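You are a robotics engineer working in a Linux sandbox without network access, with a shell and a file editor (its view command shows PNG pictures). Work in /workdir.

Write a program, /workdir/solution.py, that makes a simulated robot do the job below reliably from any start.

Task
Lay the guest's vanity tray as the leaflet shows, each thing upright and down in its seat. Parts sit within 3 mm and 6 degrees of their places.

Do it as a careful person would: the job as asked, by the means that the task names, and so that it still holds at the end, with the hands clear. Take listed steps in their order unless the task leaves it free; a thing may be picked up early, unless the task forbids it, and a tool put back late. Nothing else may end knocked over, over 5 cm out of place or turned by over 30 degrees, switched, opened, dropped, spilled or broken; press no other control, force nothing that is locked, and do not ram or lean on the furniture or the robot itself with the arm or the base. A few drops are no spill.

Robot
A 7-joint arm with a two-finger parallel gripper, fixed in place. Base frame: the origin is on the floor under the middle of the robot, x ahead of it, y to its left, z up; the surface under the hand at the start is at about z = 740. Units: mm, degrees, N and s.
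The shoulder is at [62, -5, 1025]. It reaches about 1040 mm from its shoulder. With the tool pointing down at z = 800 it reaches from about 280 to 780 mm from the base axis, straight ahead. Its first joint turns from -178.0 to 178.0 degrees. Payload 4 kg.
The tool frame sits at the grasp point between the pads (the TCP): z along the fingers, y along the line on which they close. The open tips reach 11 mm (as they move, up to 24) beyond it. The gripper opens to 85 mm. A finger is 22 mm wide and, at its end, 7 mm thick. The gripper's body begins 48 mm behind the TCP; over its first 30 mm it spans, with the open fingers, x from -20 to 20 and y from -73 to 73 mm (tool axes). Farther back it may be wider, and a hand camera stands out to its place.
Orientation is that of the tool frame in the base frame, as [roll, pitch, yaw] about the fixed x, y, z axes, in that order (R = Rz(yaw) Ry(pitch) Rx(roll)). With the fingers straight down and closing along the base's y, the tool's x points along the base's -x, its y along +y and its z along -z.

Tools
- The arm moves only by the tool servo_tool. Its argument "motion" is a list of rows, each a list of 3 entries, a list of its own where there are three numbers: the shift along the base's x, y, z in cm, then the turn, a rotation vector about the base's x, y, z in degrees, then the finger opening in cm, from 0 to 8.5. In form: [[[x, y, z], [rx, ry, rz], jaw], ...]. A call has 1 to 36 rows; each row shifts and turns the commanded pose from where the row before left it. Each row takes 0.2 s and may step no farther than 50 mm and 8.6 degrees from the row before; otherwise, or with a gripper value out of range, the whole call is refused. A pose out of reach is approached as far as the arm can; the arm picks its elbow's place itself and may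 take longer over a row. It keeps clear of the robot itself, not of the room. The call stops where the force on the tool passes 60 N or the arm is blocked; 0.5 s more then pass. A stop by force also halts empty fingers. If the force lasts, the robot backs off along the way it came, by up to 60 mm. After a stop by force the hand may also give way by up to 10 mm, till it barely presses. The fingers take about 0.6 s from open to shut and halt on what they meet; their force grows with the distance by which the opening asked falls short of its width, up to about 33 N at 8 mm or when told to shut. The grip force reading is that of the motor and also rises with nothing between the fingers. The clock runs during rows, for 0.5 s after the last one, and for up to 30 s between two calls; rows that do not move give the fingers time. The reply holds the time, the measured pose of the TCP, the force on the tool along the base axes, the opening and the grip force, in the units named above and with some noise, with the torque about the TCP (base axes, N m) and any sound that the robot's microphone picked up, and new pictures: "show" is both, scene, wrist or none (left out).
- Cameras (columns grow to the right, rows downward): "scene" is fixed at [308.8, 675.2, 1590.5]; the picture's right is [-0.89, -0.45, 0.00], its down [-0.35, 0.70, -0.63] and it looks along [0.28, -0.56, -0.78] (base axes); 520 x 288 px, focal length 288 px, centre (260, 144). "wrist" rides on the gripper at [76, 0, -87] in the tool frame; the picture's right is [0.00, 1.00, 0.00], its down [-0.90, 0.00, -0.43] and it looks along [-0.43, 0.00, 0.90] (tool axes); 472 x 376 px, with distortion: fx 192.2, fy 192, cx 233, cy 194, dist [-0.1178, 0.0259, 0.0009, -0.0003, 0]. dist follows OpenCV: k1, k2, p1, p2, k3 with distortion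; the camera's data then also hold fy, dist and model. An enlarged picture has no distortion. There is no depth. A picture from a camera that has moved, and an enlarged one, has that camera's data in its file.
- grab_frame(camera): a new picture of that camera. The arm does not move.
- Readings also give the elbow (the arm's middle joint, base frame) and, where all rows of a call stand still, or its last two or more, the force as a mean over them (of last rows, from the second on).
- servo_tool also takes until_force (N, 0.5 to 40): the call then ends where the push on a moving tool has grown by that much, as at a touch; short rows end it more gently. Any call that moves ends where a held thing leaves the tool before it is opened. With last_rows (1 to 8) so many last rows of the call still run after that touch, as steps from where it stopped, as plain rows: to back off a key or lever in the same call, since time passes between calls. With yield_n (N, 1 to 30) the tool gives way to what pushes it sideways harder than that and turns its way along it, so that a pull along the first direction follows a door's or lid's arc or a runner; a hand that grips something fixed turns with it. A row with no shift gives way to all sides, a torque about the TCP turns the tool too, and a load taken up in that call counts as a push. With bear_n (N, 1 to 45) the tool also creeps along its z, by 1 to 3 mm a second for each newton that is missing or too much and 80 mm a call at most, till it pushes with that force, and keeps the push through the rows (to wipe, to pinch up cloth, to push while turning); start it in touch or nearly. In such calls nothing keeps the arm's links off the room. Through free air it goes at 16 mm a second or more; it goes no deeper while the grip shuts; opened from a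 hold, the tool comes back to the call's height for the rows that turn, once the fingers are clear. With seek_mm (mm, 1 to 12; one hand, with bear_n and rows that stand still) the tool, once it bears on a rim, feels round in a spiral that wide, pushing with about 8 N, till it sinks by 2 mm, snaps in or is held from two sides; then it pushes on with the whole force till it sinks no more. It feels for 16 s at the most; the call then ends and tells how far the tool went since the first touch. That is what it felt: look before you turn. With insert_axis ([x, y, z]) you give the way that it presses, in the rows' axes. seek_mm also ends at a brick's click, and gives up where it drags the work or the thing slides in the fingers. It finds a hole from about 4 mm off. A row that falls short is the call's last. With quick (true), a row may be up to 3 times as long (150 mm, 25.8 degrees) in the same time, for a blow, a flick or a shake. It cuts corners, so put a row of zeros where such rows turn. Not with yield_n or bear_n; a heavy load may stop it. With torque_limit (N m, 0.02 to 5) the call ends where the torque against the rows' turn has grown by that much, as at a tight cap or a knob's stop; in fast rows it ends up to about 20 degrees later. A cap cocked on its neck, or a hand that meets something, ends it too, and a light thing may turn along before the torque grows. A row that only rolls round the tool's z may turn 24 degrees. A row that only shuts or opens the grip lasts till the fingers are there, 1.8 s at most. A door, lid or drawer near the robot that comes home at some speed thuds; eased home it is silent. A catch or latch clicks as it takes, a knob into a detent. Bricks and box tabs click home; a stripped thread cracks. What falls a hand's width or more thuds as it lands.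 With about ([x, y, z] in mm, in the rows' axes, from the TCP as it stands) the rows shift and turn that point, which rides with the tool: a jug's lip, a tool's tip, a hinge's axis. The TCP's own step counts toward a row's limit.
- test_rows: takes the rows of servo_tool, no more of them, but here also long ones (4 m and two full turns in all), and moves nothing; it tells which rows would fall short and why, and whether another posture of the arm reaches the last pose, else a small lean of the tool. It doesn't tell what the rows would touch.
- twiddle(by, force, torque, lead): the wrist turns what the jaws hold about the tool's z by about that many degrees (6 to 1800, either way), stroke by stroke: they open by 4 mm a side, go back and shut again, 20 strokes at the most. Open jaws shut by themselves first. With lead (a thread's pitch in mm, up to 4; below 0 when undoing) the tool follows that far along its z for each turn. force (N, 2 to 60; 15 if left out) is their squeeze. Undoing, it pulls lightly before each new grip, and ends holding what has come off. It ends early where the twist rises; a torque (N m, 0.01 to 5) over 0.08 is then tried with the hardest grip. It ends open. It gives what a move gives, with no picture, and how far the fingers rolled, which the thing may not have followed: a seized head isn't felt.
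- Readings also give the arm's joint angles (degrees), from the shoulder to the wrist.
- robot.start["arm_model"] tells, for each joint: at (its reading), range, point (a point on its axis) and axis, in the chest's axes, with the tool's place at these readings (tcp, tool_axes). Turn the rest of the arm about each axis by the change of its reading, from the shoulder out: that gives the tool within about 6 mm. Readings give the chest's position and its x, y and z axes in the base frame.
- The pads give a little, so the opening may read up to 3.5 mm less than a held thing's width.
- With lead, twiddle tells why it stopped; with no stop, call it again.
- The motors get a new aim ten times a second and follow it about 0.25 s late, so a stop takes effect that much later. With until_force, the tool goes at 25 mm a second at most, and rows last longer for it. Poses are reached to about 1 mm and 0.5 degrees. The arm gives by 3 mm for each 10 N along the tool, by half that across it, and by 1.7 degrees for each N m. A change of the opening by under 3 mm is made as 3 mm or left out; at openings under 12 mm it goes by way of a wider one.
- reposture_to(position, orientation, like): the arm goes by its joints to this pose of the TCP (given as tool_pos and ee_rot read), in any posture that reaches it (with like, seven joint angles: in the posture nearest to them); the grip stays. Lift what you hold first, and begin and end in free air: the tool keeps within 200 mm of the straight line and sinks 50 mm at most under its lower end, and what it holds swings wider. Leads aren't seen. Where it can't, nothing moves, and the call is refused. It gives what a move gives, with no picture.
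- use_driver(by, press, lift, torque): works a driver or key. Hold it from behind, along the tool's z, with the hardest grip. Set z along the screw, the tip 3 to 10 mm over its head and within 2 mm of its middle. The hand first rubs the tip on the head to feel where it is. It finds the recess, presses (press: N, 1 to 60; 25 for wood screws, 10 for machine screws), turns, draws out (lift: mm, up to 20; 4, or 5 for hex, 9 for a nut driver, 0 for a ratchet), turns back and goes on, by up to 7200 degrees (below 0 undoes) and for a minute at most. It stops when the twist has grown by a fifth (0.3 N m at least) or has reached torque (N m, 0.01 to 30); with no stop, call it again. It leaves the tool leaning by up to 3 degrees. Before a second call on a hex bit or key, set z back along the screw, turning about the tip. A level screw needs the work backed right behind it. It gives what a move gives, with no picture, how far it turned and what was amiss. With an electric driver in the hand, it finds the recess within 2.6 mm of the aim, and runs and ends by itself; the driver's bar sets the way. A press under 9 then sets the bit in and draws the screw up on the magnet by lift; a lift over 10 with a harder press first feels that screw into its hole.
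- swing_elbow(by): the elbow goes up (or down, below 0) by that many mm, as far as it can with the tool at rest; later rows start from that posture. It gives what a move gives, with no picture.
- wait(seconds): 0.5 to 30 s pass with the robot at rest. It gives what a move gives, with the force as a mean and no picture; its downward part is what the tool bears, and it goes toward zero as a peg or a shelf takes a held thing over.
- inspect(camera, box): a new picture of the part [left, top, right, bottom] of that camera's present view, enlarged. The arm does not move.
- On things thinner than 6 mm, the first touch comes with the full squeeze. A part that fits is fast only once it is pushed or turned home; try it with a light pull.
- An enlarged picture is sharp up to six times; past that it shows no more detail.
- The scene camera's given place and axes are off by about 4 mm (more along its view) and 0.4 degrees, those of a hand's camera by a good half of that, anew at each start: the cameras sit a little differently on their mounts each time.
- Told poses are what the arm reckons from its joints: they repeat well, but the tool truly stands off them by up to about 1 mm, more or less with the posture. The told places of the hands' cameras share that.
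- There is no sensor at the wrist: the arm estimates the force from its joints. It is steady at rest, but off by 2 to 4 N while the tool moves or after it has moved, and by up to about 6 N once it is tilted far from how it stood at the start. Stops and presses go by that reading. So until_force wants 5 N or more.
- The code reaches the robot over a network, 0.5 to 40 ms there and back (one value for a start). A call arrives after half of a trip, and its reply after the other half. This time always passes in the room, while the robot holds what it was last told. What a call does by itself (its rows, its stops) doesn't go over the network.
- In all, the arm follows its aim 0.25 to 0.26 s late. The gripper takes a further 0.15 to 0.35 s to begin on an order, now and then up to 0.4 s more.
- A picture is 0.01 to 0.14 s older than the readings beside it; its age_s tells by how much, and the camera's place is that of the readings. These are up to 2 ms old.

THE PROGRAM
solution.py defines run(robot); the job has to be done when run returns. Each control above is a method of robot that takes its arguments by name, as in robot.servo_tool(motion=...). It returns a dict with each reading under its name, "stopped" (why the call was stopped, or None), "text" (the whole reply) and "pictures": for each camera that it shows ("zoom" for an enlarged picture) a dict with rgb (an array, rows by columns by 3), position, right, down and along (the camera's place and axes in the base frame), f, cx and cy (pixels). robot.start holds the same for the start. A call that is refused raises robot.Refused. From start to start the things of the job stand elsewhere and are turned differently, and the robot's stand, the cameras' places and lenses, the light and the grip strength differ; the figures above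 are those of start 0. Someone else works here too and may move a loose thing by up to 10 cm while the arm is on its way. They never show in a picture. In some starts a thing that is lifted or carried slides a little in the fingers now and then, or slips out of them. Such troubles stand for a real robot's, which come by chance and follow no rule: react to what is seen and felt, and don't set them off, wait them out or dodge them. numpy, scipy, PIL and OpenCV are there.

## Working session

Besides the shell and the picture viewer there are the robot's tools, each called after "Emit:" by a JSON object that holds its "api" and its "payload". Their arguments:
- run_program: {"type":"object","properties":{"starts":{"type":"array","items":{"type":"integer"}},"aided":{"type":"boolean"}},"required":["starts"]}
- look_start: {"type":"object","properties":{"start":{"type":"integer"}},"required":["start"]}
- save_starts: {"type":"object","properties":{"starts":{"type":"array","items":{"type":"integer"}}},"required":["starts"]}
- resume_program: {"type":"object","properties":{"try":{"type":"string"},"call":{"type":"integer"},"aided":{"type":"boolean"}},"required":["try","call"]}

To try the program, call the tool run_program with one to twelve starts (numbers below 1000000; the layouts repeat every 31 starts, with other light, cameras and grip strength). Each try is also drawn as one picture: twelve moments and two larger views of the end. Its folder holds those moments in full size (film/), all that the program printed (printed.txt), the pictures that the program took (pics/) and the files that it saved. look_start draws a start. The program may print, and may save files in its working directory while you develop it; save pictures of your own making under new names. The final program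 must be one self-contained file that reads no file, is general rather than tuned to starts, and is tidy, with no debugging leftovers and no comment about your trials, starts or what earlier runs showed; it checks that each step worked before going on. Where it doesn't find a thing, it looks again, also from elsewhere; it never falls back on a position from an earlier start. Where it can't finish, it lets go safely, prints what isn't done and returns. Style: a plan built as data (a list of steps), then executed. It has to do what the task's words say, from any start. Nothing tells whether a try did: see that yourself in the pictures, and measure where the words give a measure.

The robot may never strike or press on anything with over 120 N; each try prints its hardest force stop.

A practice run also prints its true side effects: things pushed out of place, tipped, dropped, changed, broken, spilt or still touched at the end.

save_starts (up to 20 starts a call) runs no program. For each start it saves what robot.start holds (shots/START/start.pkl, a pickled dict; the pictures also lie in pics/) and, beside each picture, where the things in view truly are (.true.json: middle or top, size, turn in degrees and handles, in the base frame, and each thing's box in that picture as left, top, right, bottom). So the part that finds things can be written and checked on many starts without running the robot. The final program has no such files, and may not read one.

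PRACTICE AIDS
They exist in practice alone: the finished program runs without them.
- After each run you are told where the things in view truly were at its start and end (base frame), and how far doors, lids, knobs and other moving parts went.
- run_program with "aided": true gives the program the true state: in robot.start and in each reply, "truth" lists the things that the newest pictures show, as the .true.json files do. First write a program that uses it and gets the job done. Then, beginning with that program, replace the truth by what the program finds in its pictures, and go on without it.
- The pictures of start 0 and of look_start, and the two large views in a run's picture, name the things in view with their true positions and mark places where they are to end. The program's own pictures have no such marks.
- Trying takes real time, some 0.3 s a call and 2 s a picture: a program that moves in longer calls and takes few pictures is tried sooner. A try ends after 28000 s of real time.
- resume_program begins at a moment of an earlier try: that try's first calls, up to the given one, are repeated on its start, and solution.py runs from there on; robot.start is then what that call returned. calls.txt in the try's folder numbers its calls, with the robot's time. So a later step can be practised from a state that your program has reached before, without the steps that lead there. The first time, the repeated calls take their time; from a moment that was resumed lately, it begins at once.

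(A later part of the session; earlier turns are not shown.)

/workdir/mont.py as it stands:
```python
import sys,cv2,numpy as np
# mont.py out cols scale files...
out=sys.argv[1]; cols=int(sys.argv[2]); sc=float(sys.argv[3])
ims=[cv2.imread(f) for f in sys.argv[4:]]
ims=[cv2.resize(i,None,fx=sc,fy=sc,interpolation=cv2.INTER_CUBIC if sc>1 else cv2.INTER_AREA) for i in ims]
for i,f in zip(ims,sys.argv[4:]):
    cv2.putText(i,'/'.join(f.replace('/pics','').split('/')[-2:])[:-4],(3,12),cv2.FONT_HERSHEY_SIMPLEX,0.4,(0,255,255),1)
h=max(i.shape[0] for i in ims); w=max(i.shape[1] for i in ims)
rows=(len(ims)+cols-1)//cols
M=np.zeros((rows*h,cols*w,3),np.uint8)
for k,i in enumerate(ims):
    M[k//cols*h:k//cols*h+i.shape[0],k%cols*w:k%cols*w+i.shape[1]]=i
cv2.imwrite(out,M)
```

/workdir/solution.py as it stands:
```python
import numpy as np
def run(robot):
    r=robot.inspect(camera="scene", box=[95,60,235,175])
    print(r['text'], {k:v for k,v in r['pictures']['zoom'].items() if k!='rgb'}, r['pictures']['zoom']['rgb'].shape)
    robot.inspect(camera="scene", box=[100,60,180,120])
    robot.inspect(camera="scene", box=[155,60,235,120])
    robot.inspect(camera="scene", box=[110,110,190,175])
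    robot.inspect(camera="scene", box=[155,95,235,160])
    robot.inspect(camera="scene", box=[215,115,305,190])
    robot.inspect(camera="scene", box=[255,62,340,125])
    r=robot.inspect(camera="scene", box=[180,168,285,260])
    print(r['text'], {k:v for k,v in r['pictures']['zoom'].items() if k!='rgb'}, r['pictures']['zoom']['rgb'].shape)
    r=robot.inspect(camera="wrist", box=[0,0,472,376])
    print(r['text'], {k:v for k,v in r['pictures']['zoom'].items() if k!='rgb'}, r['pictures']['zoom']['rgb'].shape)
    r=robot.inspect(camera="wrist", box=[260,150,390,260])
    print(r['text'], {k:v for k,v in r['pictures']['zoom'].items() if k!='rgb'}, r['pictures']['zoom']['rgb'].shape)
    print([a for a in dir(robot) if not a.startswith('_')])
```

View /workdir/v/a.png

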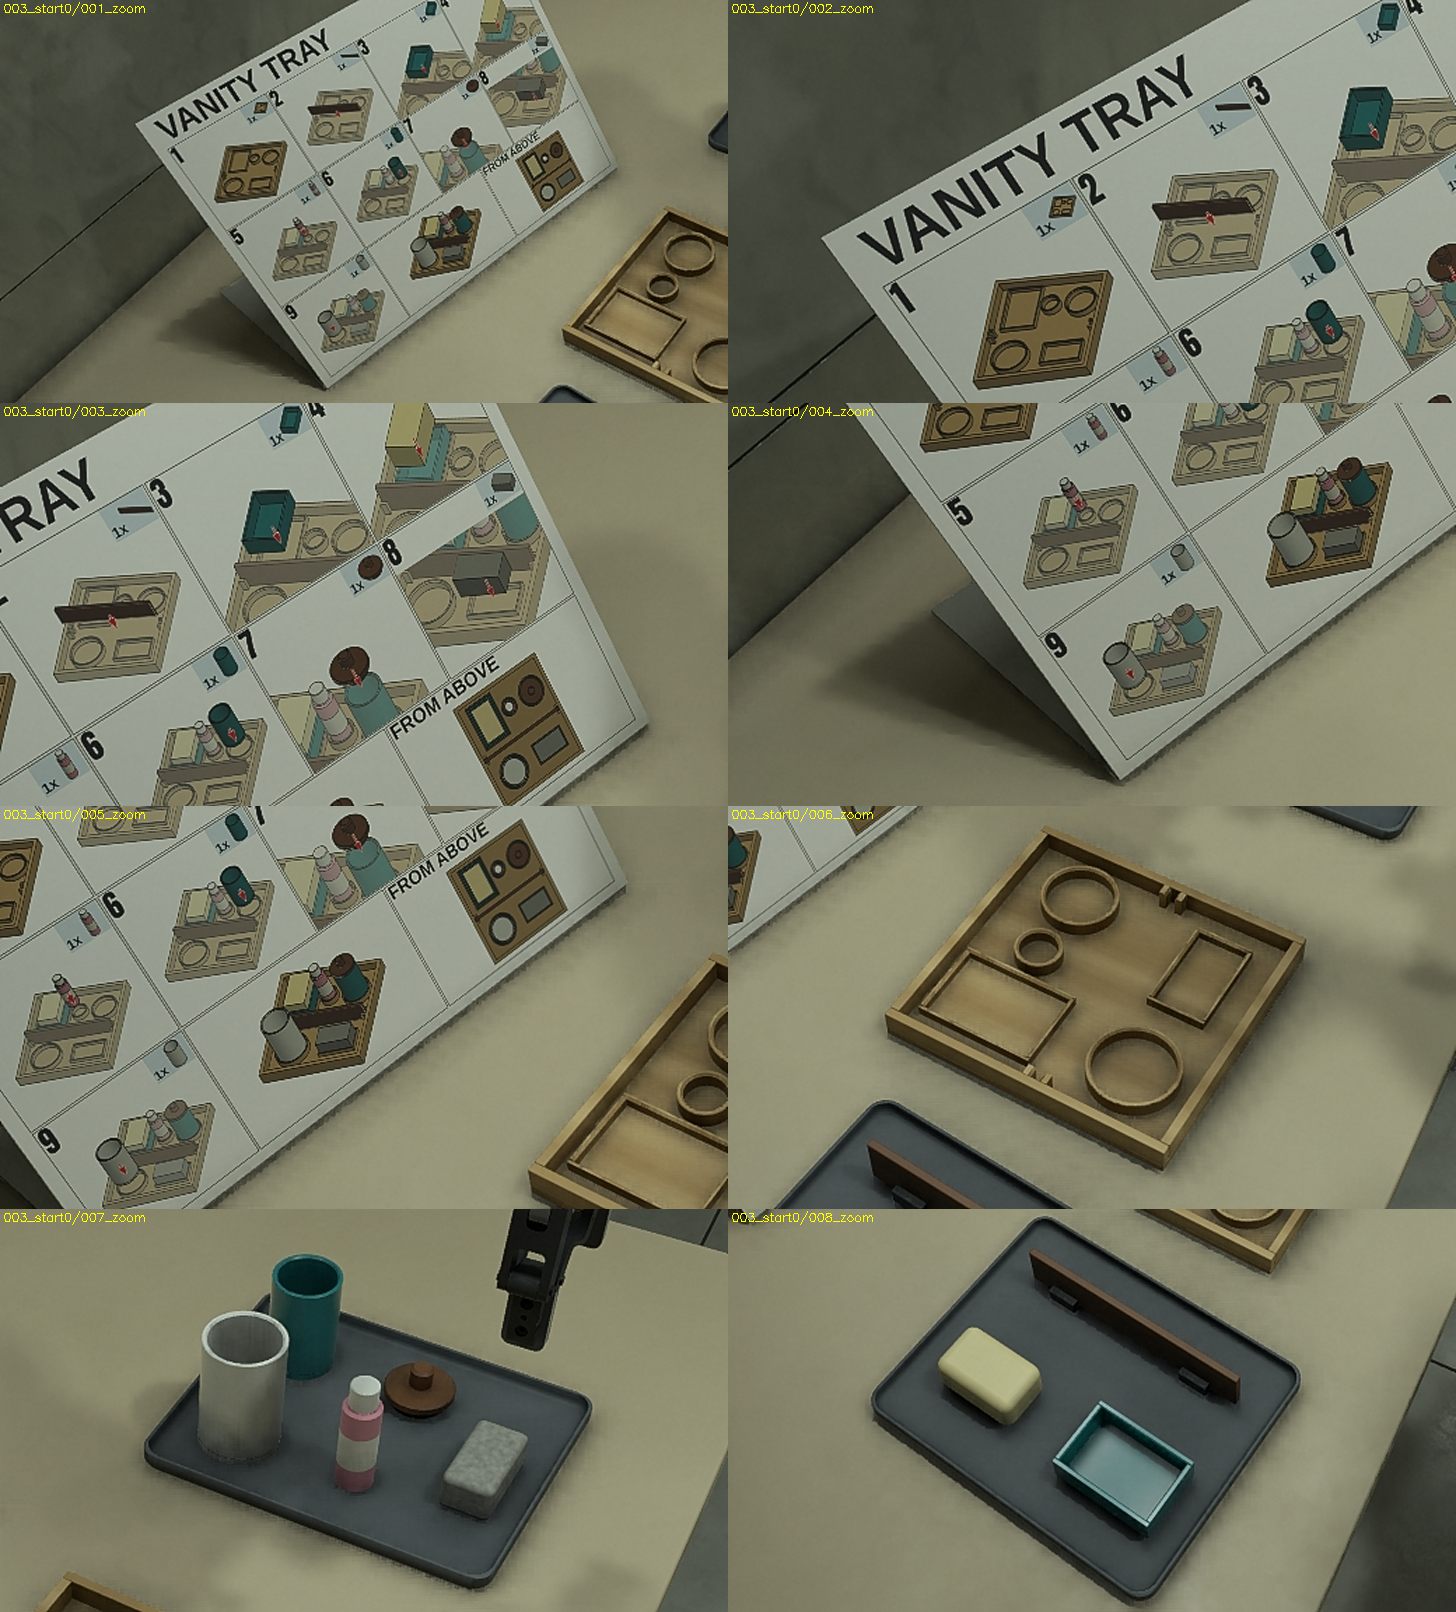

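```bash
cd /workdir; python3 - <<'EOF'
import pickle,cv2
for s in range(20):
    d=pickle.load(open(f'shots/{s}/start.pkl','rb'))
    for c in ('scene','wrist'):
        cv2.imwrite(f'v/s{s:02d}_{c}.png',d['pictures'][c]['rgb'][:,:,::-1])
    p=d['pictures']['scene']; w=d['pictures']['wrist']
    import numpy as np
    print(s,d['tool_pos'],d['ee_rot'],d['joint angles'],p['position'],p['along'],p['f'],p['rgb'].shape,w['f'],w['cx'],w['cy'],w['dist'][:2],w['rgb'].shape, np.round(w['position']-np.array(d['tool_pos']),1),w['along'], d['arm_model']['point'][1], d['chest position'])
EOF
python3 mont.py v/a.png 3 1 v/s0*_scene.png v/s1[0-1]_scene.png;python3 mont.py v/b.png 3 1  v/s1[2-9]_scene.png
```

```text
0 [463.0, -94.9, 1014.1] [-180.0, 0.0, -179.9] [18.4, 18.8, 43.4, 94.4, -13.5, 72.1, -152.3] [ 308.8  675.2 1590.5] [ 0.2815 -0.5614 -0.7782] 287.7 (288, 520, 3) 192.2 233.0 194.0 [-0.1178  0.0259] (376, 472, 3) [-75.6   0.1  86.8] [ 4.311e-01  8.000e-04 -9.023e-01] [61.7, -5.1, 0.0] [0.0, 0.0, 1025.0]
1 [329.8, 302.1, 1035.5] [180.0, 0.0, 180.0] [42.7, 14.5, -6.9, 91.8, 1.8, 73.9, 130.1] [ 309.8 -655.4 1761.2] [ 0.1975  0.6735 -0.7123] 395.6 (288, 520, 3) 192.2 233.0 194.0 [-0.1178  0.0259] (376, 472, 3) [-76.1   0.4  86.9] [ 0.431   0.0011 -0.9024] [63.6, -4.0, 0.0] [0.0, 0.1, 1025.0]
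2 [362.4, 283.2, 1067.7] [-180.0, 0.0, -179.9] [37.4, 14.7, -7.2, 85.5, 1.9, 79.9, 135.3] [ -64.  -574.1 1819.5] [ 0.405   0.5377 -0.7395] 395.6 (288, 520, 3) 192.2 233.0 194.0 [-0.1178  0.0259] (376, 472, 3) [-76.2  -0.6  86.4] [ 4.304e-01  6.000e-04 -9.026e-01] [63.3, -4.3, 0.0] [0.1, 0.0, 1024.7]
3 [450.8, -91.0, 1055.1] [180.0, 0.0, -180.0] [14.8, 14.2, 36.5, 90.8, -8.5, 77.9, -157.4] [ 161.2  743.8 1434.9] [ 0.4652 -0.6298 -0.622 ] 341.0 (288, 520, 3) 192.2 233.0 194.0 [-0.1178  0.0259] (376, 472, 3) [-75.5  -0.7  86.9] [ 4.301e-01  1.000e-04 -9.027e-01] [61.4, -5.2, 0.0] [-0.0, 0.0, 1024.9]
4 [442.1, -126.4, 1046.9] [-180.0, 0.0, -180.0] [15.1, 15.7, 44.3, 92.0, -11.1, 76.9, -149.3] [  89.6  627.1 1328.4] [ 0.4896 -0.6819 -0.5435] 359.5 (288, 520, 3) 192.2 233.0 194.0 [-0.1178  0.0259] (376, 472, 3) [-75.6   0.8  86.7] [ 0.4288 -0.001  -0.9034] [61.4, -5.2, 0.0] [-0.1, 0.1, 1024.7]
5 [440.7, -131.6, 1082.3] [-180.0, 0.0, -180.0] [-0.6, 12.7, 24.1, 86.1, -5.2, 82.3, -155.2] [ 159.9  652.4 1498.2] [ 0.4237 -0.5781 -0.6973] 328.2 (288, 520, 3) 192.2 233.0 194.0 [-0.1178  0.0259] (376, 472, 3) [-76.    0.2  87. ] [ 4.305e-01  1.000e-04 -9.026e-01] [59.9, -5.4, 0.0] [-0.1, 0.1, 1024.7]
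6 [511.5, -61.6, 986.3] [180.0, 0.1, -179.9] [37.3, 42.7, 82.8, 90.7, -42.6, 84.5, -132.0] [ 289.8  668.1 1601.4] [ 0.2603 -0.5519 -0.7922] 300.7 (288, 520, 3) 192.2 233.0 194.0 [-0.1178  0.0259] (376, 472, 3) [-76.    0.6  86.5] [ 4.321e-01  9.000e-04 -9.018e-01] [63.3, -4.3, 0.0] [-0.1, -0.3, 1024.7]
7 [411.1, 103.8, 1021.7] [180.0, -0.2, 180.0] [-27.5, 17.4, -56.6, 99.0, 15.2, 71.9, 147.3] [ 570.9 -491.8 1508.6] [ 0.0506  0.6983 -0.714 ] 330.8 (288, 520, 3) 192.2 233.0 194.0 [-0.1178  0.0259] (376, 472, 3) [-75.8  -0.3  86.9] [ 4.283e-01 -6.000e-04 -9.037e-01] [57.5, -4.8, 0.0] [0.1, -0.1, 1024.7]
8 [539.7, 65.2, 981.8] [-180.0, 0.0, -180.0] [-23.2, 37.0, -54.3, 82.3, 30.3, 76.0, 147.1] [ 301.1  717.5 1680. ] [ 0.2551 -0.4551 -0.8531] 258.9 (288, 520, 3) 192.2 233.0 194.0 [-0.1178  0.0259] (376, 472, 3) [-75.3   0.5  86.6] [ 4.309e-01  1.000e-04 -9.024e-01] [57.9, -4.9, 0.0] [0.1, -0.1, 1024.8]
9 [305.2, 343.8, 1055.0] [-180.0, 0.0, 180.0] [53.1, 15.9, -1.7, 86.1, 0.4, 78.0, 125.3] [ 119.4 -325.6 1515.8] [ 0.5084  0.5224 -0.6846] 395.6 (288, 520, 3) 192.2 233.0 194.0 [-0.1178  0.0259] (376, 472, 3) [-75.5  -0.3  86.8] [ 4.301e-01  8.000e-04 -9.028e-01] [64.3, -3.2, 0.0] [0.1, 0.0, 1024.7]
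10 [454.8, 70.8, 1081.8] [180.0, 0.0, -179.8] [-33.5, 23.3, -64.7, 84.4, 21.0, 85.5, 149.1] [  12.1 -569.9 1793. ] [ 0.4698  0.5066 -0.7229] 395.6 (288, 520, 3) 192.2 233.0 194.0 [-0.1178  0.0259] (376, 472, 3) [-76.   -0.6  86.7] [ 4.300e-01  9.000e-04 -9.028e-01] [57.0, -4.5, 0.0] [0.1, -0.0, 1024.9]
11 [425.6, 174.9, 1022.2] [180.0, 0.1, -180.0] [-7.6, 20.5, -45.7, 92.7, 15.2, 73.2, 139.4] [ 265.6 -295.8 1630.1] [ 0.3163  0.3859 -0.8666] 316.6 (288, 520, 3) 192.2 233.0 194.0 [-0.1178  0.0259] (376, 472, 3) [-76.3   0.2  86.8] [ 4.318e-01 -7.000e-04 -9.020e-01] [59.3, -5.3, 0.0] [0.0, 0.0, 1024.9]
12 [474.3, 264.8, 1056.7] [-180.0, 0.0, -180.0] [21.9, 26.5, -17.6, 71.3, 7.8, 83.3, 141.3] [ 567.3 -571.8 1458.3] [-0.0618  0.7355 -0.6747] 324.7 (288, 520, 3) 192.2 233.0 194.0 [-0.1178  0.0259] (376, 472, 3) [-76.   -0.3  86.9] [ 4.302e-01  8.000e-04 -9.027e-01] [62.0, -5.0, 0.0] [-0.1, 0.0, 1024.6]
13 [482.8, -81.3, 1003.7] [-180.0, 0.0, -179.9] [37.4, 37.3, 82.7, 93.3, -37.3, 82.9, -131.1] [ 581.8 -584.5 1462.9] [ 0.1459  0.7291 -0.6687] 347.6 (288, 520, 3) 192.2 233.0 194.0 [-0.1178  0.0259] (376, 472, 3) [-74.9  -0.1  86.6] [ 4.314e-01 -9.000e-04 -9.021e-01] [63.3, -4.3, 0.0] [-0.0, 0.1, 1024.6]
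14 [353.4, 293.8, 1079.7] [179.9, 0.0, -180.0] [42.2, 14.4, -3.4, 83.6, 0.8, 82.1, 134.4] [ 513.1 -576.8 1460.2] [ 0.1045  0.7263 -0.6794] 332.3 (288, 520, 3) 192.2 233.0 194.0 [-0.1178  0.0259] (376, 472, 3) [-75.7   0.6  86.8] [ 4.299e-01  8.000e-04 -9.029e-01] [63.6, -4.0, 0.0] [0.1, 0.1, 1024.9]
15 [348.2, -299.8, 1051.2] [179.8, 0.1, 179.9] [-45.5, 15.1, 1.3, 87.8, -0.5, 77.2, -133.3] [ 481.2  639.  1696.7] [ 0.1789 -0.5018 -0.8463] 290.3 (288, 520, 3) 192.2 233.0 194.0 [-0.1178  0.0259] (376, 472, 3) [-75.7   0.4  86.4] [ 4.322e-01  1.000e-04 -9.018e-01] [56.2, -3.8, 0.0] [-0.0, 0.0, 1024.7]
16 [335.6, 314.9, 1042.3] [180.0, 0.0, -179.9] [46.7, 15.8, -2.5, 88.6, 0.7, 75.6, 130.8] [ 231.6 -421.5 1570.9] [ 0.3715  0.538  -0.7567] 349.8 (288, 520, 3) 192.2 233.0 194.0 [-0.1178  0.0259] (376, 472, 3) [-75.    0.1  86.6] [ 0.4296  0.0012 -0.903 ] [63.9, -3.7, 0.0] [0.0, 0.0, 1024.9]
17 [419.6, 189.1, 1051.1] [-180.0, 0.1, -180.0] [0.9, 17.2, -35.9, 88.8, 10.3, 77.3, 142.1] [ 120.2 -489.2 1426.3] [ 0.4562  0.6504 -0.6073] 395.6 (288, 520, 3) 192.2 233.0 194.0 [-0.1178  0.0259] (376, 472, 3) [-75.6  -0.6  86.3] [ 0.4322 -0.0012 -0.9018] [60.1, -5.4, 0.0] [0.1, -0.0, 1025.0]
18 [416.9, 246.6, 1070.8] [180.0, 0.0, -179.9] [16.5, 19.0, -25.8, 80.9, 8.2, 81.9, 137.9] [  81.3 -785.2 1569.4] [ 0.4041  0.7118 -0.5745] 395.6 (288, 520, 3) 192.2 233.0 194.0 [-0.1178  0.0259] (376, 472, 3) [-75.7   0.6  86.5] [ 0.4301  0.0015 -0.9028] [61.5, -5.2, 0.0] [0.0, 0.1, 1024.7]
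19 [485.6, 16.4, 1011.0] [180.0, 0.0, 180.0] [-43.1, 45.7, -88.1, 89.9, 45.7, 88.7, 134.5] [   7.5  601.5 1366.5] [ 0.6052 -0.5503 -0.5752] 395.6 (288, 520, 3) 192.2 233.0 194.0 [-0.1178  0.0259] (376, 472, 3) [-75.5  -0.5  86.7] [ 0.4293 -0.0015 -0.9032] [56.3, -3.9, 0.0] [-0.0, -0.1, 1024.9]
```

View /workdir/v/a.png

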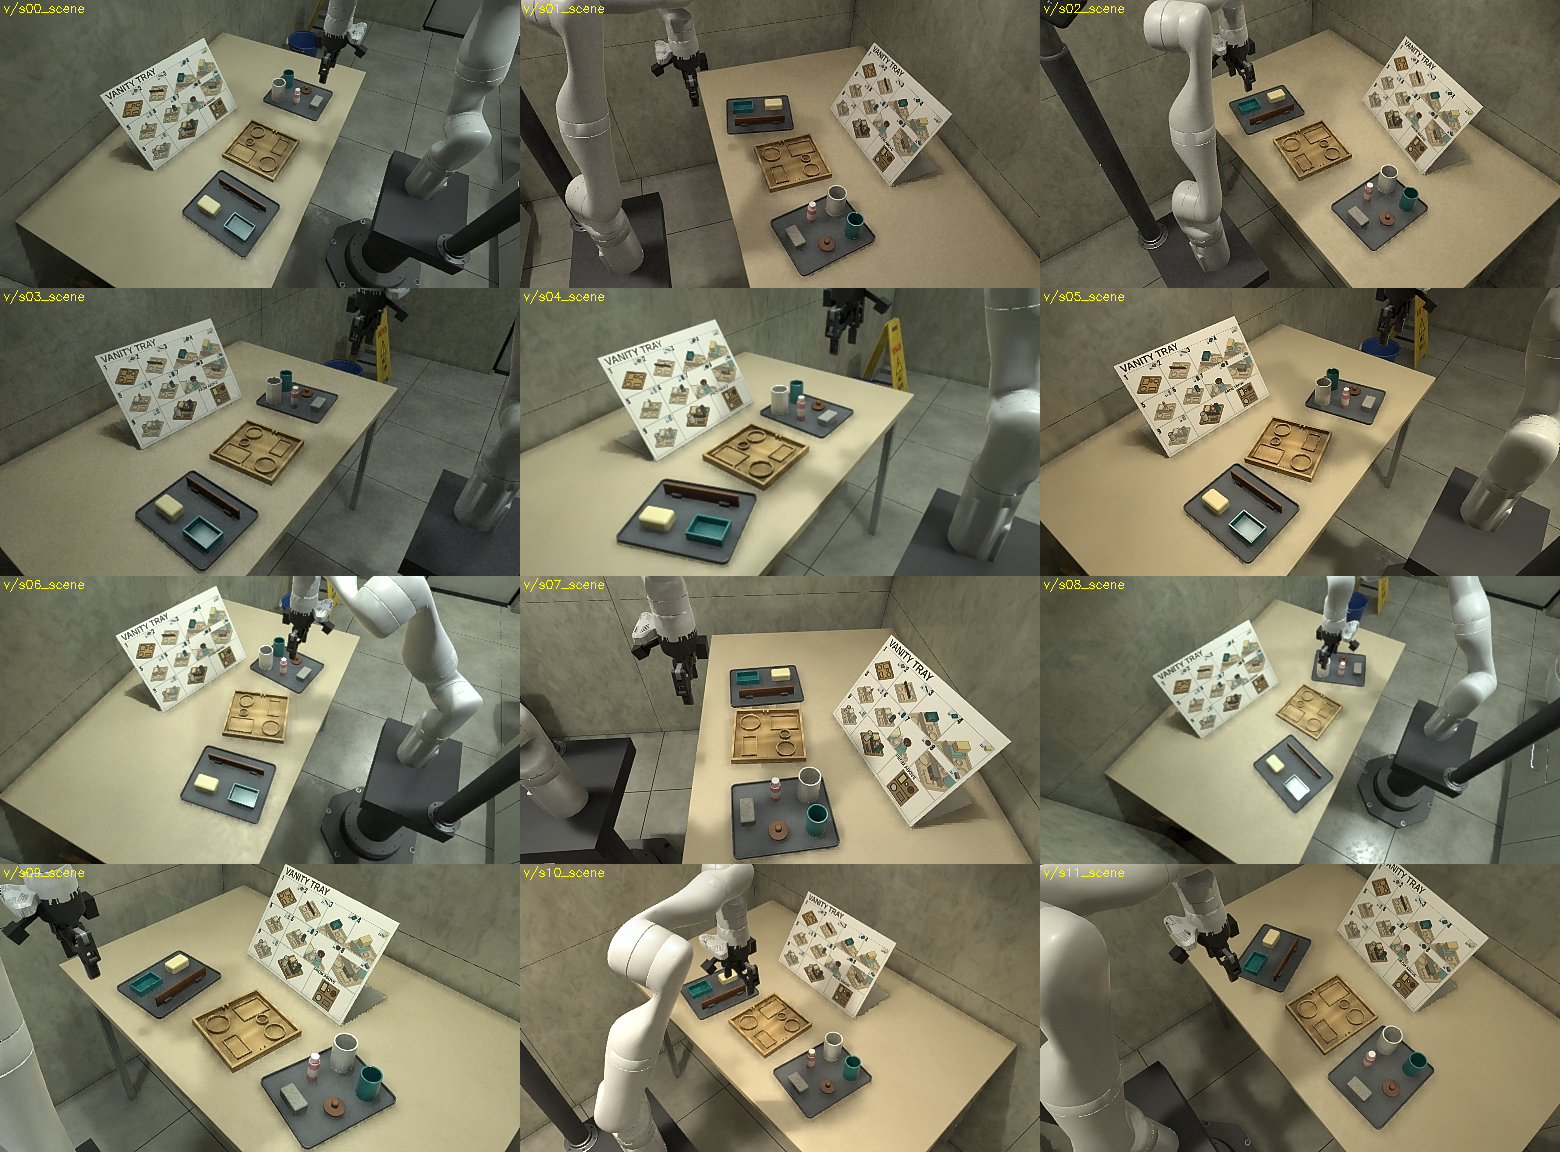

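View /workdir/v/b.png

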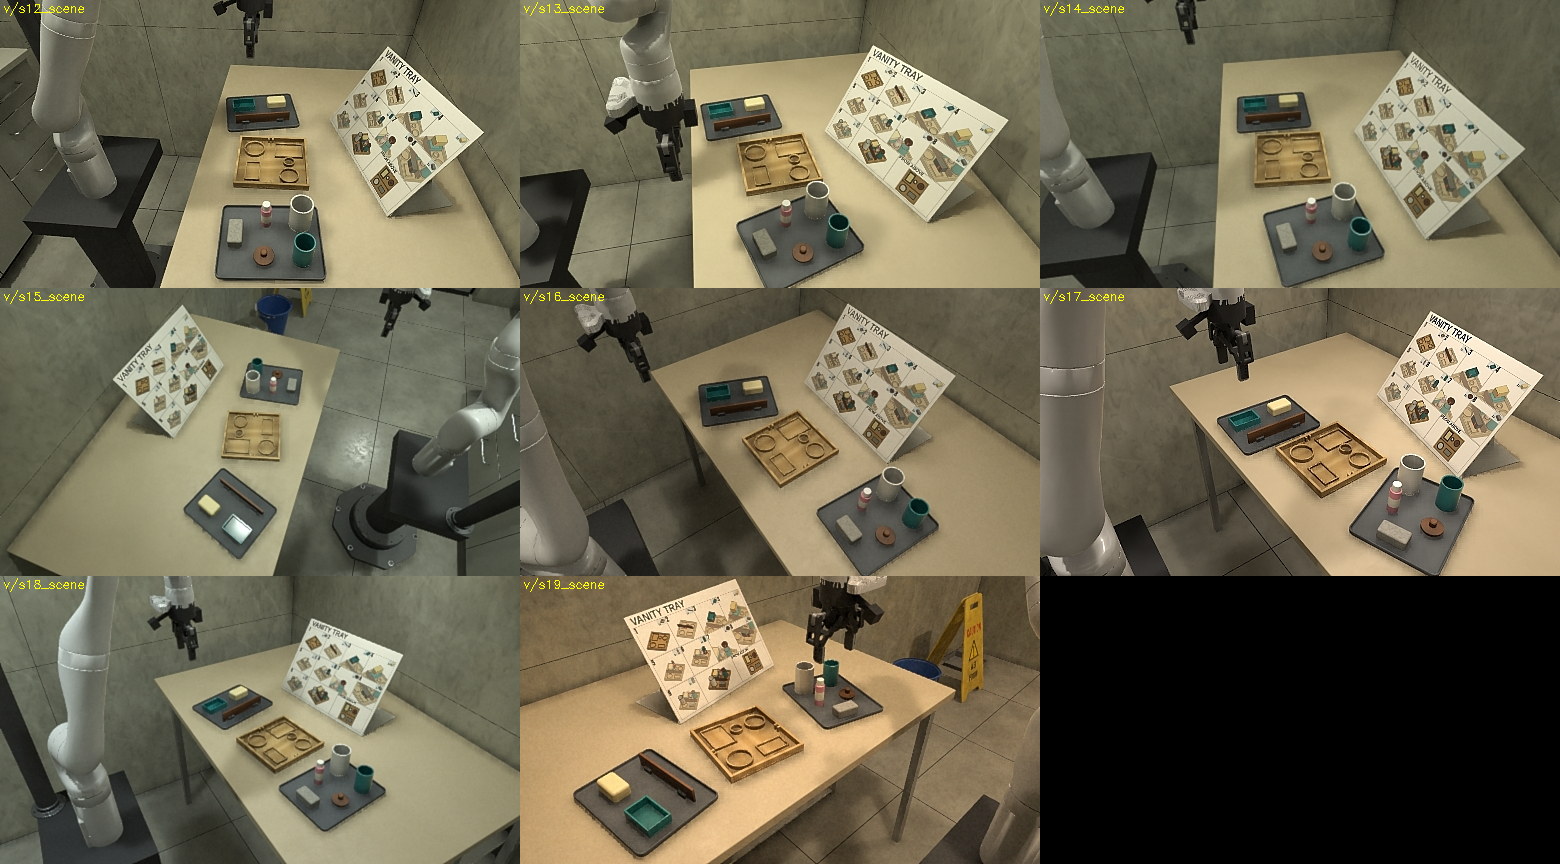

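```bash
cd /workdir; mkdir -p dev; cat > dev/base0.py <<'EOF'
import numpy as np, pickle
from scipy.spatial.transform import Rotation as Rot
def Rz(a): return Rot.from_euler('z',a,degrees=True).as_matrix()
def Ry(a): return Rot.from_euler('y',a,degrees=True).as_matrix()
def tool_R(psi,lean=0):
    return Rz(psi)@Ry(-lean)@np.diag([1.,-1,-1])
class A:
    def __init__(s,robot):
        s.r=robot; s.last=robot.start; s.jaw=85; s.log=[]
    @property
    def p(s): return np.array(s.last['tool_pos'],float)
    @property
    def R(s): return Rot.from_euler('xyz',s.last['ee_rot'],degrees=True).as_matrix()
    def go(s,p,R=None,jaw=None,step=35,**kw):
        if jaw is not None: s.jaw=jaw
        if R is None: R=s.R
        d=np.array(p,float)-s.p; w=Rot.from_matrix(R@s.R.T).as_rotvec(degrees=True)
        n=int(max(1,np.ceil(np.linalg.norm(d)/step),np.ceil(np.linalg.norm(w)/7)))
        rows=[[list(d/n/10),list(w/n),s.jaw/10]]*n
        s.last=s.r.servo_tool(motion=rows,**kw)
        print('go',np.round(p,1),'->',s.last['tool_pos'],s.last['ee_rot'],s.last['joint angles'],s.last['force'],s.last['opening'],s.last['stopped'],s.last['t'])
        return s.last
    def shot(s,tag,box=None,cam='wrist'):
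        if box is None:
            r=s.r.grab_frame(camera=cam); pic=r['pictures'][cam]
        else:
            r=s.r.inspect(camera=cam,box=box); pic=r['pictures']['zoom']
        s.log.append(dict(tag=tag,pic=pic,cam=cam,p=s.p,R=s.R,opening=s.last['opening'],truth=r.get('truth'),keys=list(r.keys()),text=r['text']))
    def save(s): pickle.dump(s.log,open('log.pkl','wb'))
    def view(s,target,dist,psi,lean):
        R=tool_R(psi,lean)
        along=R@np.array([-0.43,0,0.903]); c=np.array(target)-dist*along
        s.go(c-R@np.array([76,0,-87.]),R)
EOF
cat dev/base0.py - > solution.py <<'EOF'
def run(robot):
    a=A(robot)
    T={t['name']:t for t in robot.start['truth']}
    sg=np.sign(robot.start['joint angles'][6])
    c=np.array(T['vanity tray']['centre'])
    a.go([500,c[1],1000],tool_R(sg*90))
    for psi in (sg*90,0,-sg*90):
        if psi==0: a.go([c[0]-60,c[1],950],tool_R(0,10))
        a.view(c,260,psi,20 if psi==0 else 0)
        a.shot('tray'); 
        for b in ([110,70,350,270],[110,70,235,170],[225,70,350,170],[110,165,235,265],[225,165,350,265]): a.shot('tray',b)
    a.go([c[0]-60,c[1],950],tool_R(0,10))
    a.view(c,260,0,-5)
    a.shot('tray');a.shot('tray',[110,70,350,270])
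    for n in ('soap rest','divider strip','guest soap','pumice stone','jar stopper','cotton jar','rinsing cup','lotion miniature'):
        c=np.array(T[n]['centre'])
        a.go(a.p+[0,0,40])
        a.view(c,240,0,15)
        a.shot(n)
        a.shot(n,[173,146,293,242] if n!='divider strip' else [123,106,343,282])
    a.save()
    print(a.last['text'])
    print(robot.test_rows(motion=[[[30,0,0],[0,0,0],8.5]]))
EOF
```

```text
(no output)
```

Emit:
{"api": "run_program", "payload": {"starts": [0], "aided": true}}

```text
start 0: the program ran to its end; ended at 40 s after 60 calls; force stops 0; side effects: none; picture: runs/004_start0/film.png
truly, at the start (base frame, mm): vanity tray middle [605.0, 93.0, 751.0], turned -94.0 degrees; divider strip middle [573.0, 299.0, 762.0], turned 172.0 degrees; soap rest middle [526.0, 396.0, 756.0], turned -98.0 degrees; guest soap middle [645.0, 380.0, 760.0], turned -98.0 degrees; lotion miniature middle [583.0, -188.0, 785.0], turned -93.0 degrees; cotton jar middle [664.0, -286.0, 780.0], turned -93.0 degrees; jar stopper middle [574.0, -282.0, 759.0], turned -93.0 degrees; pumice stone middle [507.0, -222.0, 758.0], turned -93.0 degrees; rinsing cup middle [668.0, -192.0, 786.0], turned -93.0 degrees; jar parts tray middle [591.0, -236.0, 746.0], turned -93.0 degrees
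truly, at the end (base frame, mm): vanity tray middle [605.0, 93.0, 751.0], turned -94.0 degrees; divider strip middle [573.0, 299.0, 762.0], turned 172.0 degrees; soap rest middle [526.0, 396.0, 756.0], turned -98.0 degrees; guest soap middle [645.0, 380.0, 760.0], turned -98.0 degrees; lotion miniature middle [583.0, -188.0, 785.0], turned -93.0 degrees; cotton jar middle [664.0, -286.0, 780.0], turned -93.0 degrees; jar stopper middle [574.0, -282.0, 759.0], turned -93.0 degrees; pumice stone middle [507.0, -222.0, 758.0], turned -93.0 degrees; rinsing cup middle [668.0, -192.0, 786.0], turned -93.0 degrees; jar parts tray middle [591.0, -236.0, 746.0], turned -93.0 degrees
8.   917.3] -> [575.0, -188.1, 917.1] [-179.9, -15.0, 0.0] [-31.0, 30.9, -11.2, 92.8, 0.1, 42.9, 21.9] [1.0, -2.0, -2.0] 85.2 None 39.8
t: 39.8
tool_pos: [575.0, -188.1, 917.1]
ee_rot: [-179.9, -15.0, 0.0]
force: [1.0, -2.0, -2.0]
ft_torque: [0.31, 0.2, 0.08]
opening: 85.2
grip_force: 0.1
joint angles: [-31.0, 30.9, -11.2, 92.8, 0.1, 42.9, 21.9]
elbow: [241.0, -115.2, 1387.0]
joints allow a turn about the tool's z of: [240.0, -200.0]
chest position: [0.0, 0.0, 1025.0]
chest axes: [[1.0, 0.0, 0.0], [0.0, 1.0, 0.0], [0.0, 0.0, 1.0]]
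{'stopped': None, 'text': 'would fall short: row 1 (row 1: joint 4 at its end (1 is at the shoulder); short by 50.0 mm and 0.0 degrees; no clear posture reaches the last pose from here; it does with the tool turned by [0.0, -30.0, 0.0] degrees about the base axes)', 'would fall short': 'row 1 (row 1: joint 4 at its end (1 is at the shoulder); short by 50.0 mm and 0.0 degrees; no clear posture reaches the last pose from here; it does with the tool turned by [0.0, -30.0, 0.0] degrees about the base axes)', 'truth': [{'name': 'vanity tray', 'centre': [605.0, 93.0, 751.0], 'size': [204.0, 214.0, 22.0], 'yaw': -94.0, 'tilt': 0, 'foot_top_z': [740.0, 762.0]}, {'name': 'divider strip', 'centre': [573.0, 299.0, 762.0], 'size': [188.0, 6.0, 36.0], 'yaw': 172.0, 'tilt': 0, 'foot_top_z': [744.0, 780.0]}, {'name': 'soap rest', 'centre': [526.0, 396.0, 756.0], 'size': [54.0, 80.0, 24.0], 'yaw': -98.0, 'tilt': 0, 'foot_top_z': [744.0, 768.0]}, {'name': 'guest soap', 'centre': [645.0, 380.0, 760.0], 'size': [42.0, 68.0, 32.0], 'yaw': -98.0, 'tilt': 0, 'foot_top_z': [744.0, 776.0]}, {'name': 'lotion miniature', 'centre': [583.0, -188.0, 785.0], 'size': [26.0, 26.0, 82.0], 'yaw': -93.0, 'tilt': 0, 'foot_top_z': [744.0, 826.0]}, {'name': 'cotton jar', 'centre': [664.0, -286.0, 780.0], 'size': [48.0, 48.0, 72.0], 'yaw': -93.0, 'tilt': 0, 'foot_top_z': [744.0, 816.0]}, {'name': 'jar stopper', 'centre': [574.0, -282.0, 759.0], 'size': [49.0, 49.0, 30.0], 'yaw': -93.0, 'tilt': 0, 'foot_top_z': [744.0, 774.0]}, {'name': 'pumice stone', 'centre': [507.0, -222.0, 758.0], 'size': [66.0, 36.0, 28.0], 'yaw': -93.0, 'tilt': 0, 'foot_top_z': [744.0, 772.0]}, {'name': 'rinsing cup', 'centre': [668.0, -192.0, 786.0], 'size': [56.0, 56.0, 85.0], 'yaw': -93.0, 'tilt': 0, 'foot_top_z': [744.0, 829.0]}, {'name':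 'jar parts tray', 'centre': [591.0, -236.0, 746.0], 'size': [200.0, 250.0, 13.0], 'yaw': -93.0, 'tilt': 0, 'foot_top_z': [740.0, 753.0]}], 'pictures': {}}
```

```bash
cd /workdir; grep ^go runs/004_start0/printed.txt; ls runs/004_start0; python3 mont.py v/a.png 3 1.1 runs/004_start0/pics/00[1-9]_*.png;  python3 mont.py v/b.png 4 0.9 runs/004_start0/pics/02[1-9]_*.png runs/004_start0/pics/03[0-9]_*.png
```

```text
go [ 500.   93. 1000.] -> [499.6, 93.7, 999.4] [-180.0, -0.2, -90.0] [25.5, 21.8, 19.4, 89.1, -7.3, 70.5, -95.0] [0.4, -0.3, -2.5] 85.2 None 3.1
go [605.   57.2 898.8] -> [605.5, 56.9, 899.4] [180.0, 0.1, -90.1] [15.8, 39.9, 18.0, 77.7, -12.8, 64.3, -86.3] [1.7, -3.2, -0.6] 85.2 None 4.7
go [545.  93. 950.] -> [543.3, 93.3, 950.3] [180.0, -9.7, 0.3] [9.7, 23.7, -3.3, 96.0, 4.4, 51.0, -14.7] [1.5, -2.0, -2.0] 85.2 None 7.8
go [588.1  93.  902.1] -> [588.3, 93.4, 902.1] [-179.9, -20.0, -0.3] [12.2, 27.5, -0.1, 103.2, 8.6, 30.0, -19.3] [1.2, -3.0, -2.4] 85.2 None 8.9
go [605.  128.8 898.8] -> [605.6, 128.2, 899.1] [179.9, -0.4, 90.0] [-1.9, 44.3, -28.6, 73.7, 20.9, 67.0, 62.2] [1.2, -2.7, -1.3] 85.2 None 12.3
go [545.  93. 950.] -> [544.0, 93.1, 950.1] [-179.7, -9.9, 0.2] [7.0, 23.8, -6.8, 96.0, 6.0, 50.8, -16.2] [1.5, -2.4, -2.0] 85.2 None 15.5
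go [653.5  93.  895.1] -> [654.5, 92.8, 894.9] [179.7, 5.2, 0.0] [6.1, 51.3, -5.8, 54.7, 4.0, 79.3, -10.9] [2.2, -0.3, -2.1] 85.2 None 16.9
go [654.5  92.8 934.9] -> [653.9, 92.6, 935.5] [179.7, 5.0, 0.0] [6.3, 49.4, -5.8, 50.9, 3.8, 84.8, -10.7] [3.0, -0.5, -0.6] 85.2 None 17.8
go [518.7 396.  888.3] -> [519.3, 395.6, 887.7] [-180.0, -14.9, -0.2] [46.0, 40.9, -0.2, 78.8, 14.0, 50.7, -54.2] [3.5, -2.7, -2.7] 85.2 None 20.3
go [519.3 395.6 927.7] -> [518.4, 395.5, 927.4] [-179.9, -14.7, -0.1] [45.6, 38.3, -0.7, 75.8, 13.2, 56.2, -52.6] [2.1, -2.3, -4.9] 85.2 None 21.3
go [565.7 299.  894.3] -> [566.2, 299.6, 894.4] [-179.7, -15.1, -0.1] [34.2, 37.1, -1.2, 85.1, 12.7, 45.9, -43.0] [1.3, -0.6, -1.5] 85.2 None 22.6
go [566.2 299.6 934.4] -> [566.0, 299.0, 934.3] [-179.8, -15.2, -0.2] [33.9, 34.4, -1.6, 81.9, 12.0, 51.7, -41.8] [2.5, -1.7, -2.7] 85.2 None 23.5
go [637.7 380.  892.3] -> [638.1, 380.9, 892.8] [-180.0, -14.9, 0.3] [36.8, 51.2, -1.1, 56.8, 11.3, 60.5, -41.6] [2.6, -2.0, 0.7] 85.2 None 24.8
go [638.1 380.9 932.8] -> [637.4, 380.6, 932.4] [-179.8, -15.0, 0.3] [36.7, 49.3, -1.3, 53.3, 10.8, 65.7, -40.6] [1.9, -3.7, -3.0] 85.2 None 25.8
go [ 499.7 -222.   890.3] -> [498.7, -222.7, 890.9] [179.8, -15.3, 0.0] [-42.7, 27.6, -14.9, 105.4, -1.3, 34.4, 31.2] [1.3, -1.0, -2.5] 85.2 None 29.9
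go [ 498.7 -222.7  930.9] -> [498.6, -222.3, 931.5] [179.7, -15.3, 0.0] [-42.8, 23.9, -15.1, 102.2, -1.8, 41.1, 30.9] [1.4, -2.5, -2.7] 85.2 None 30.9
go [ 566.7 -282.   891.3] -> [567.3, -282.8, 890.5] [180.0, -14.6, -0.1] [-41.2, 37.5, -12.8, 86.3, 0.2, 44.4, 31.7] [0.9, -2.2, -0.9] 85.2 None 32.1
go [ 567.3 -282.8  930.5] -> [567.0, -282.5, 931.2] [179.9, -14.7, -0.1] [-41.3, 34.6, -13.0, 83.3, -0.2, 50.1, 31.4] [1.4, -2.2, -2.7] 85.2 None 33.1
go [ 656.7 -286.   912.3] -> [656.6, -286.0, 912.8] [-179.7, -15.0, -0.1] [-34.5, 45.6, -11.0, 65.5, 0.9, 56.2, 27.1] [1.7, -1.3, -2.9] 85.2 None 34.9
go [ 656.6 -286.   952.8] -> [656.7, -286.0, 951.4] [-179.7, -15.0, -0.1] [-34.3, 43.7, -11.0, 61.7, 0.7, 61.8, 26.8] [1.9, -2.6, -1.5] 85.2 None 36.6
go [ 660.7 -192.   918.3] -> [660.7, -192.7, 918.6] [179.9, -15.2, -0.1] [-25.7, 40.2, -9.7, 74.8, 1.9, 51.0, 18.0] [2.3, -2.5, -3.2] 85.2 None 37.8
go [ 660.7 -192.7  958.6] -> [660.9, -192.1, 958.8] [179.7, -15.0, 0.0] [-25.3, 38.1, -9.6, 70.8, 1.8, 57.2, 17.7] [1.8, -1.8, -3.8] 85.2 None 38.7
go [ 575.7 -188.   917.3] -> [575.0, -188.1, 917.1] [-179.9, -15.0, 0.0] [-31.0, 30.9, -11.2, 92.8, 0.1, 42.9, 21.9] [1.0, -2.0, -2.0] 85.2 None 39.8
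calls.txt
film
film.png
log.pkl
pics
printed.txt
solution.py
```

View /workdir/v/a.png

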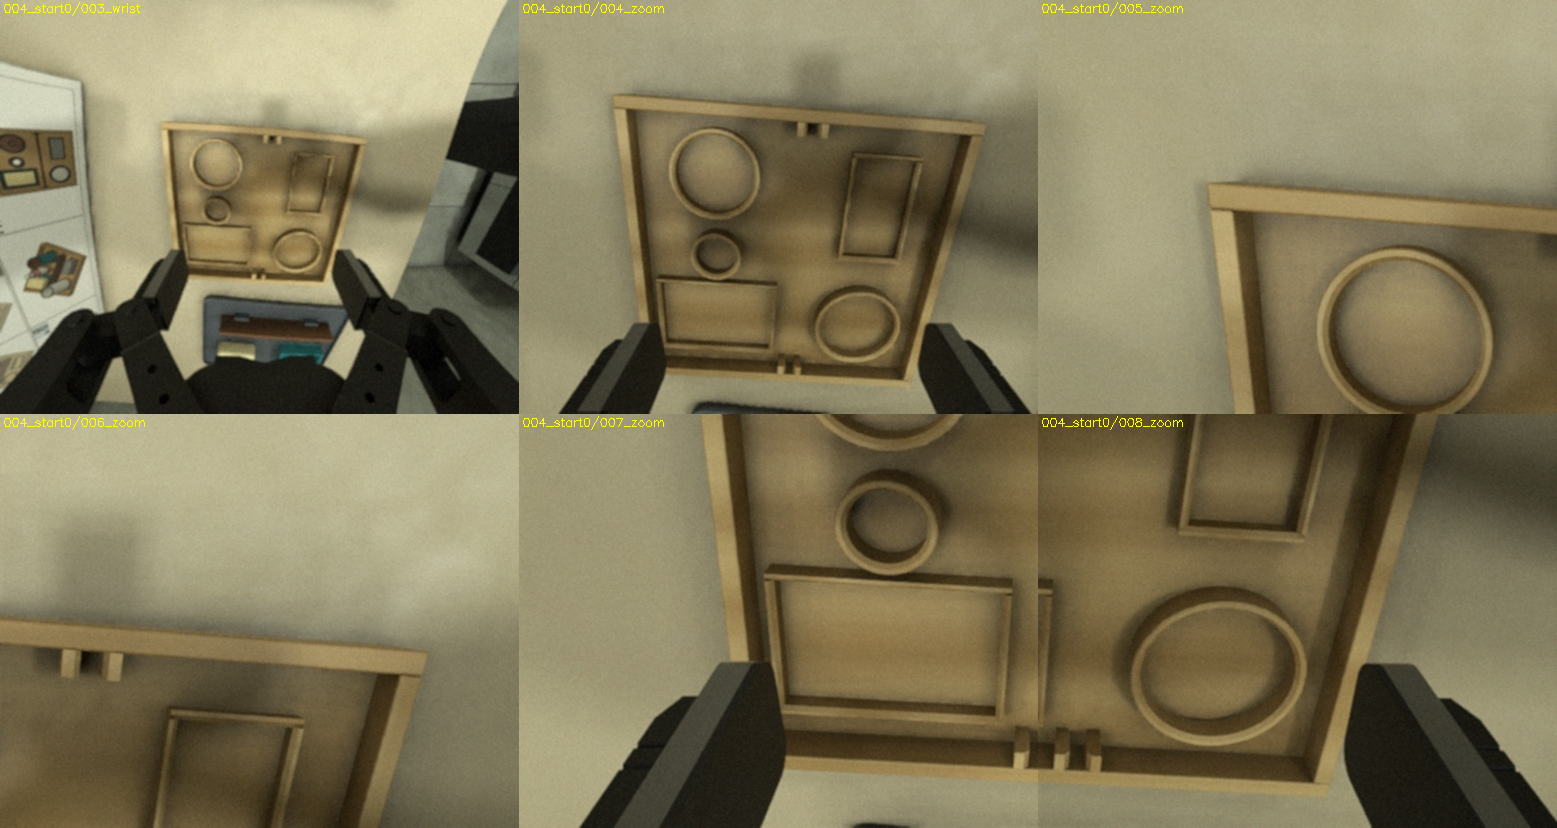

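View /workdir/v/b.png

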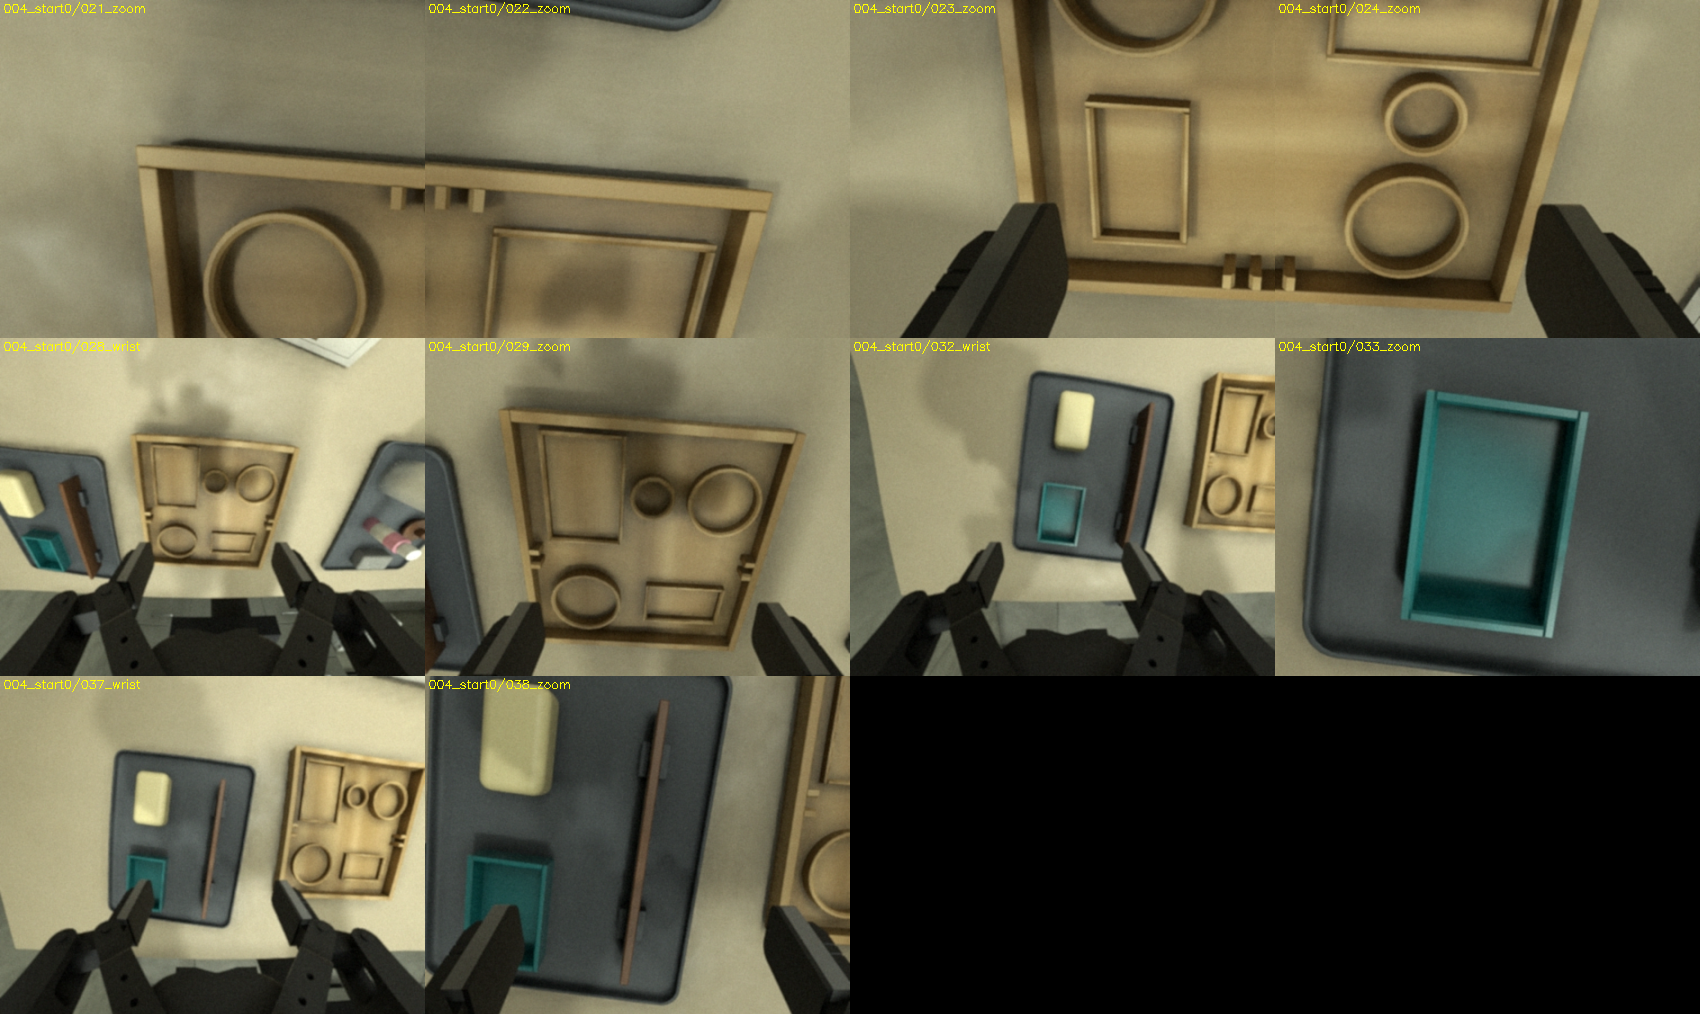

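```bash
cd /workdir; python3 mont.py v/b.png 3 1.1 $(ls runs/004_start0/pics/0[4-6][0-9]_zoom.png); cat > dev/rect.py <<'EOF'
import pickle,cv2,numpy as np
def proj(pic,P):
    d=P-pic['position']; z=d@pic['along']
    x=d@pic['right']/z; y=d@pic['down']/z
    if 'dist' in pic:
        k1,k2,p1,p2,k3=pic['dist']; r2=x*x+y*y; g=1+k1*r2+k2*r2*r2
        x,y=x*g+2*p1*x*y+p2*(r2+2*x*x), y*g+p1*(r2+2*y*y)+2*p2*x*y
    return np.stack([pic['cx']+pic['f']*x,pic['cy']+pic.get('fy',pic['f'])*y],-1)
def rect(pic,c,yaw,z,half=120,s=5):
    g=(np.arange(2*half*s)+.5)/s-half
    X,Y=np.meshgrid(g,-g); a=np.radians(yaw)
    P=np.stack([c[0]+X*np.cos(a)-Y*np.sin(a),c[1]+X*np.sin(a)+Y*np.cos(a),np.full_like(X,z)],-1)
    uv=(proj(pic,P)-.5).astype(np.float32)
    return cv2.remap(pic['rgb'],uv[...,0],uv[...,1],cv2.INTER_CUBIC)[:,:,::-1].copy()
EOF
python3 - <<'EOF'
import sys; sys.path.insert(0,'dev')
from rect import *
L=pickle.load(open('runs/004_start0/log.pkl','rb'))
print(L[0]['keys']); print(L[1]['text'])
ims=[rect(L[i]['pic'],(605,93),-94,754) for i in (8,9,10,11)]
M=np.zeros_like(ims[0]); 
for im in ims:
    m=cv2.erode((im.sum(2)>0).astype(np.uint8),np.ones((9,9)))>0; M[m]=im[m]
for k in range(-120,121,10):
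    p=(k+120)*5
    cv2.line(M,(p,0),(p,12),(0,0,255)); cv2.line(M,(0,p),(12,p),(0,0,255))
    cv2.putText(M,str(k),(p-10,24),0,0.35,(0,0,255)); cv2.putText(M,str(-k),(14,p+4),0,0.35,(0,0,255))
cv2.imwrite('v/a.png',M)
EOF
```

```text
['stopped', 'text', 'taken', 'truth', 'pictures']
1.72 times; it has an f, cx and cy of its own
```

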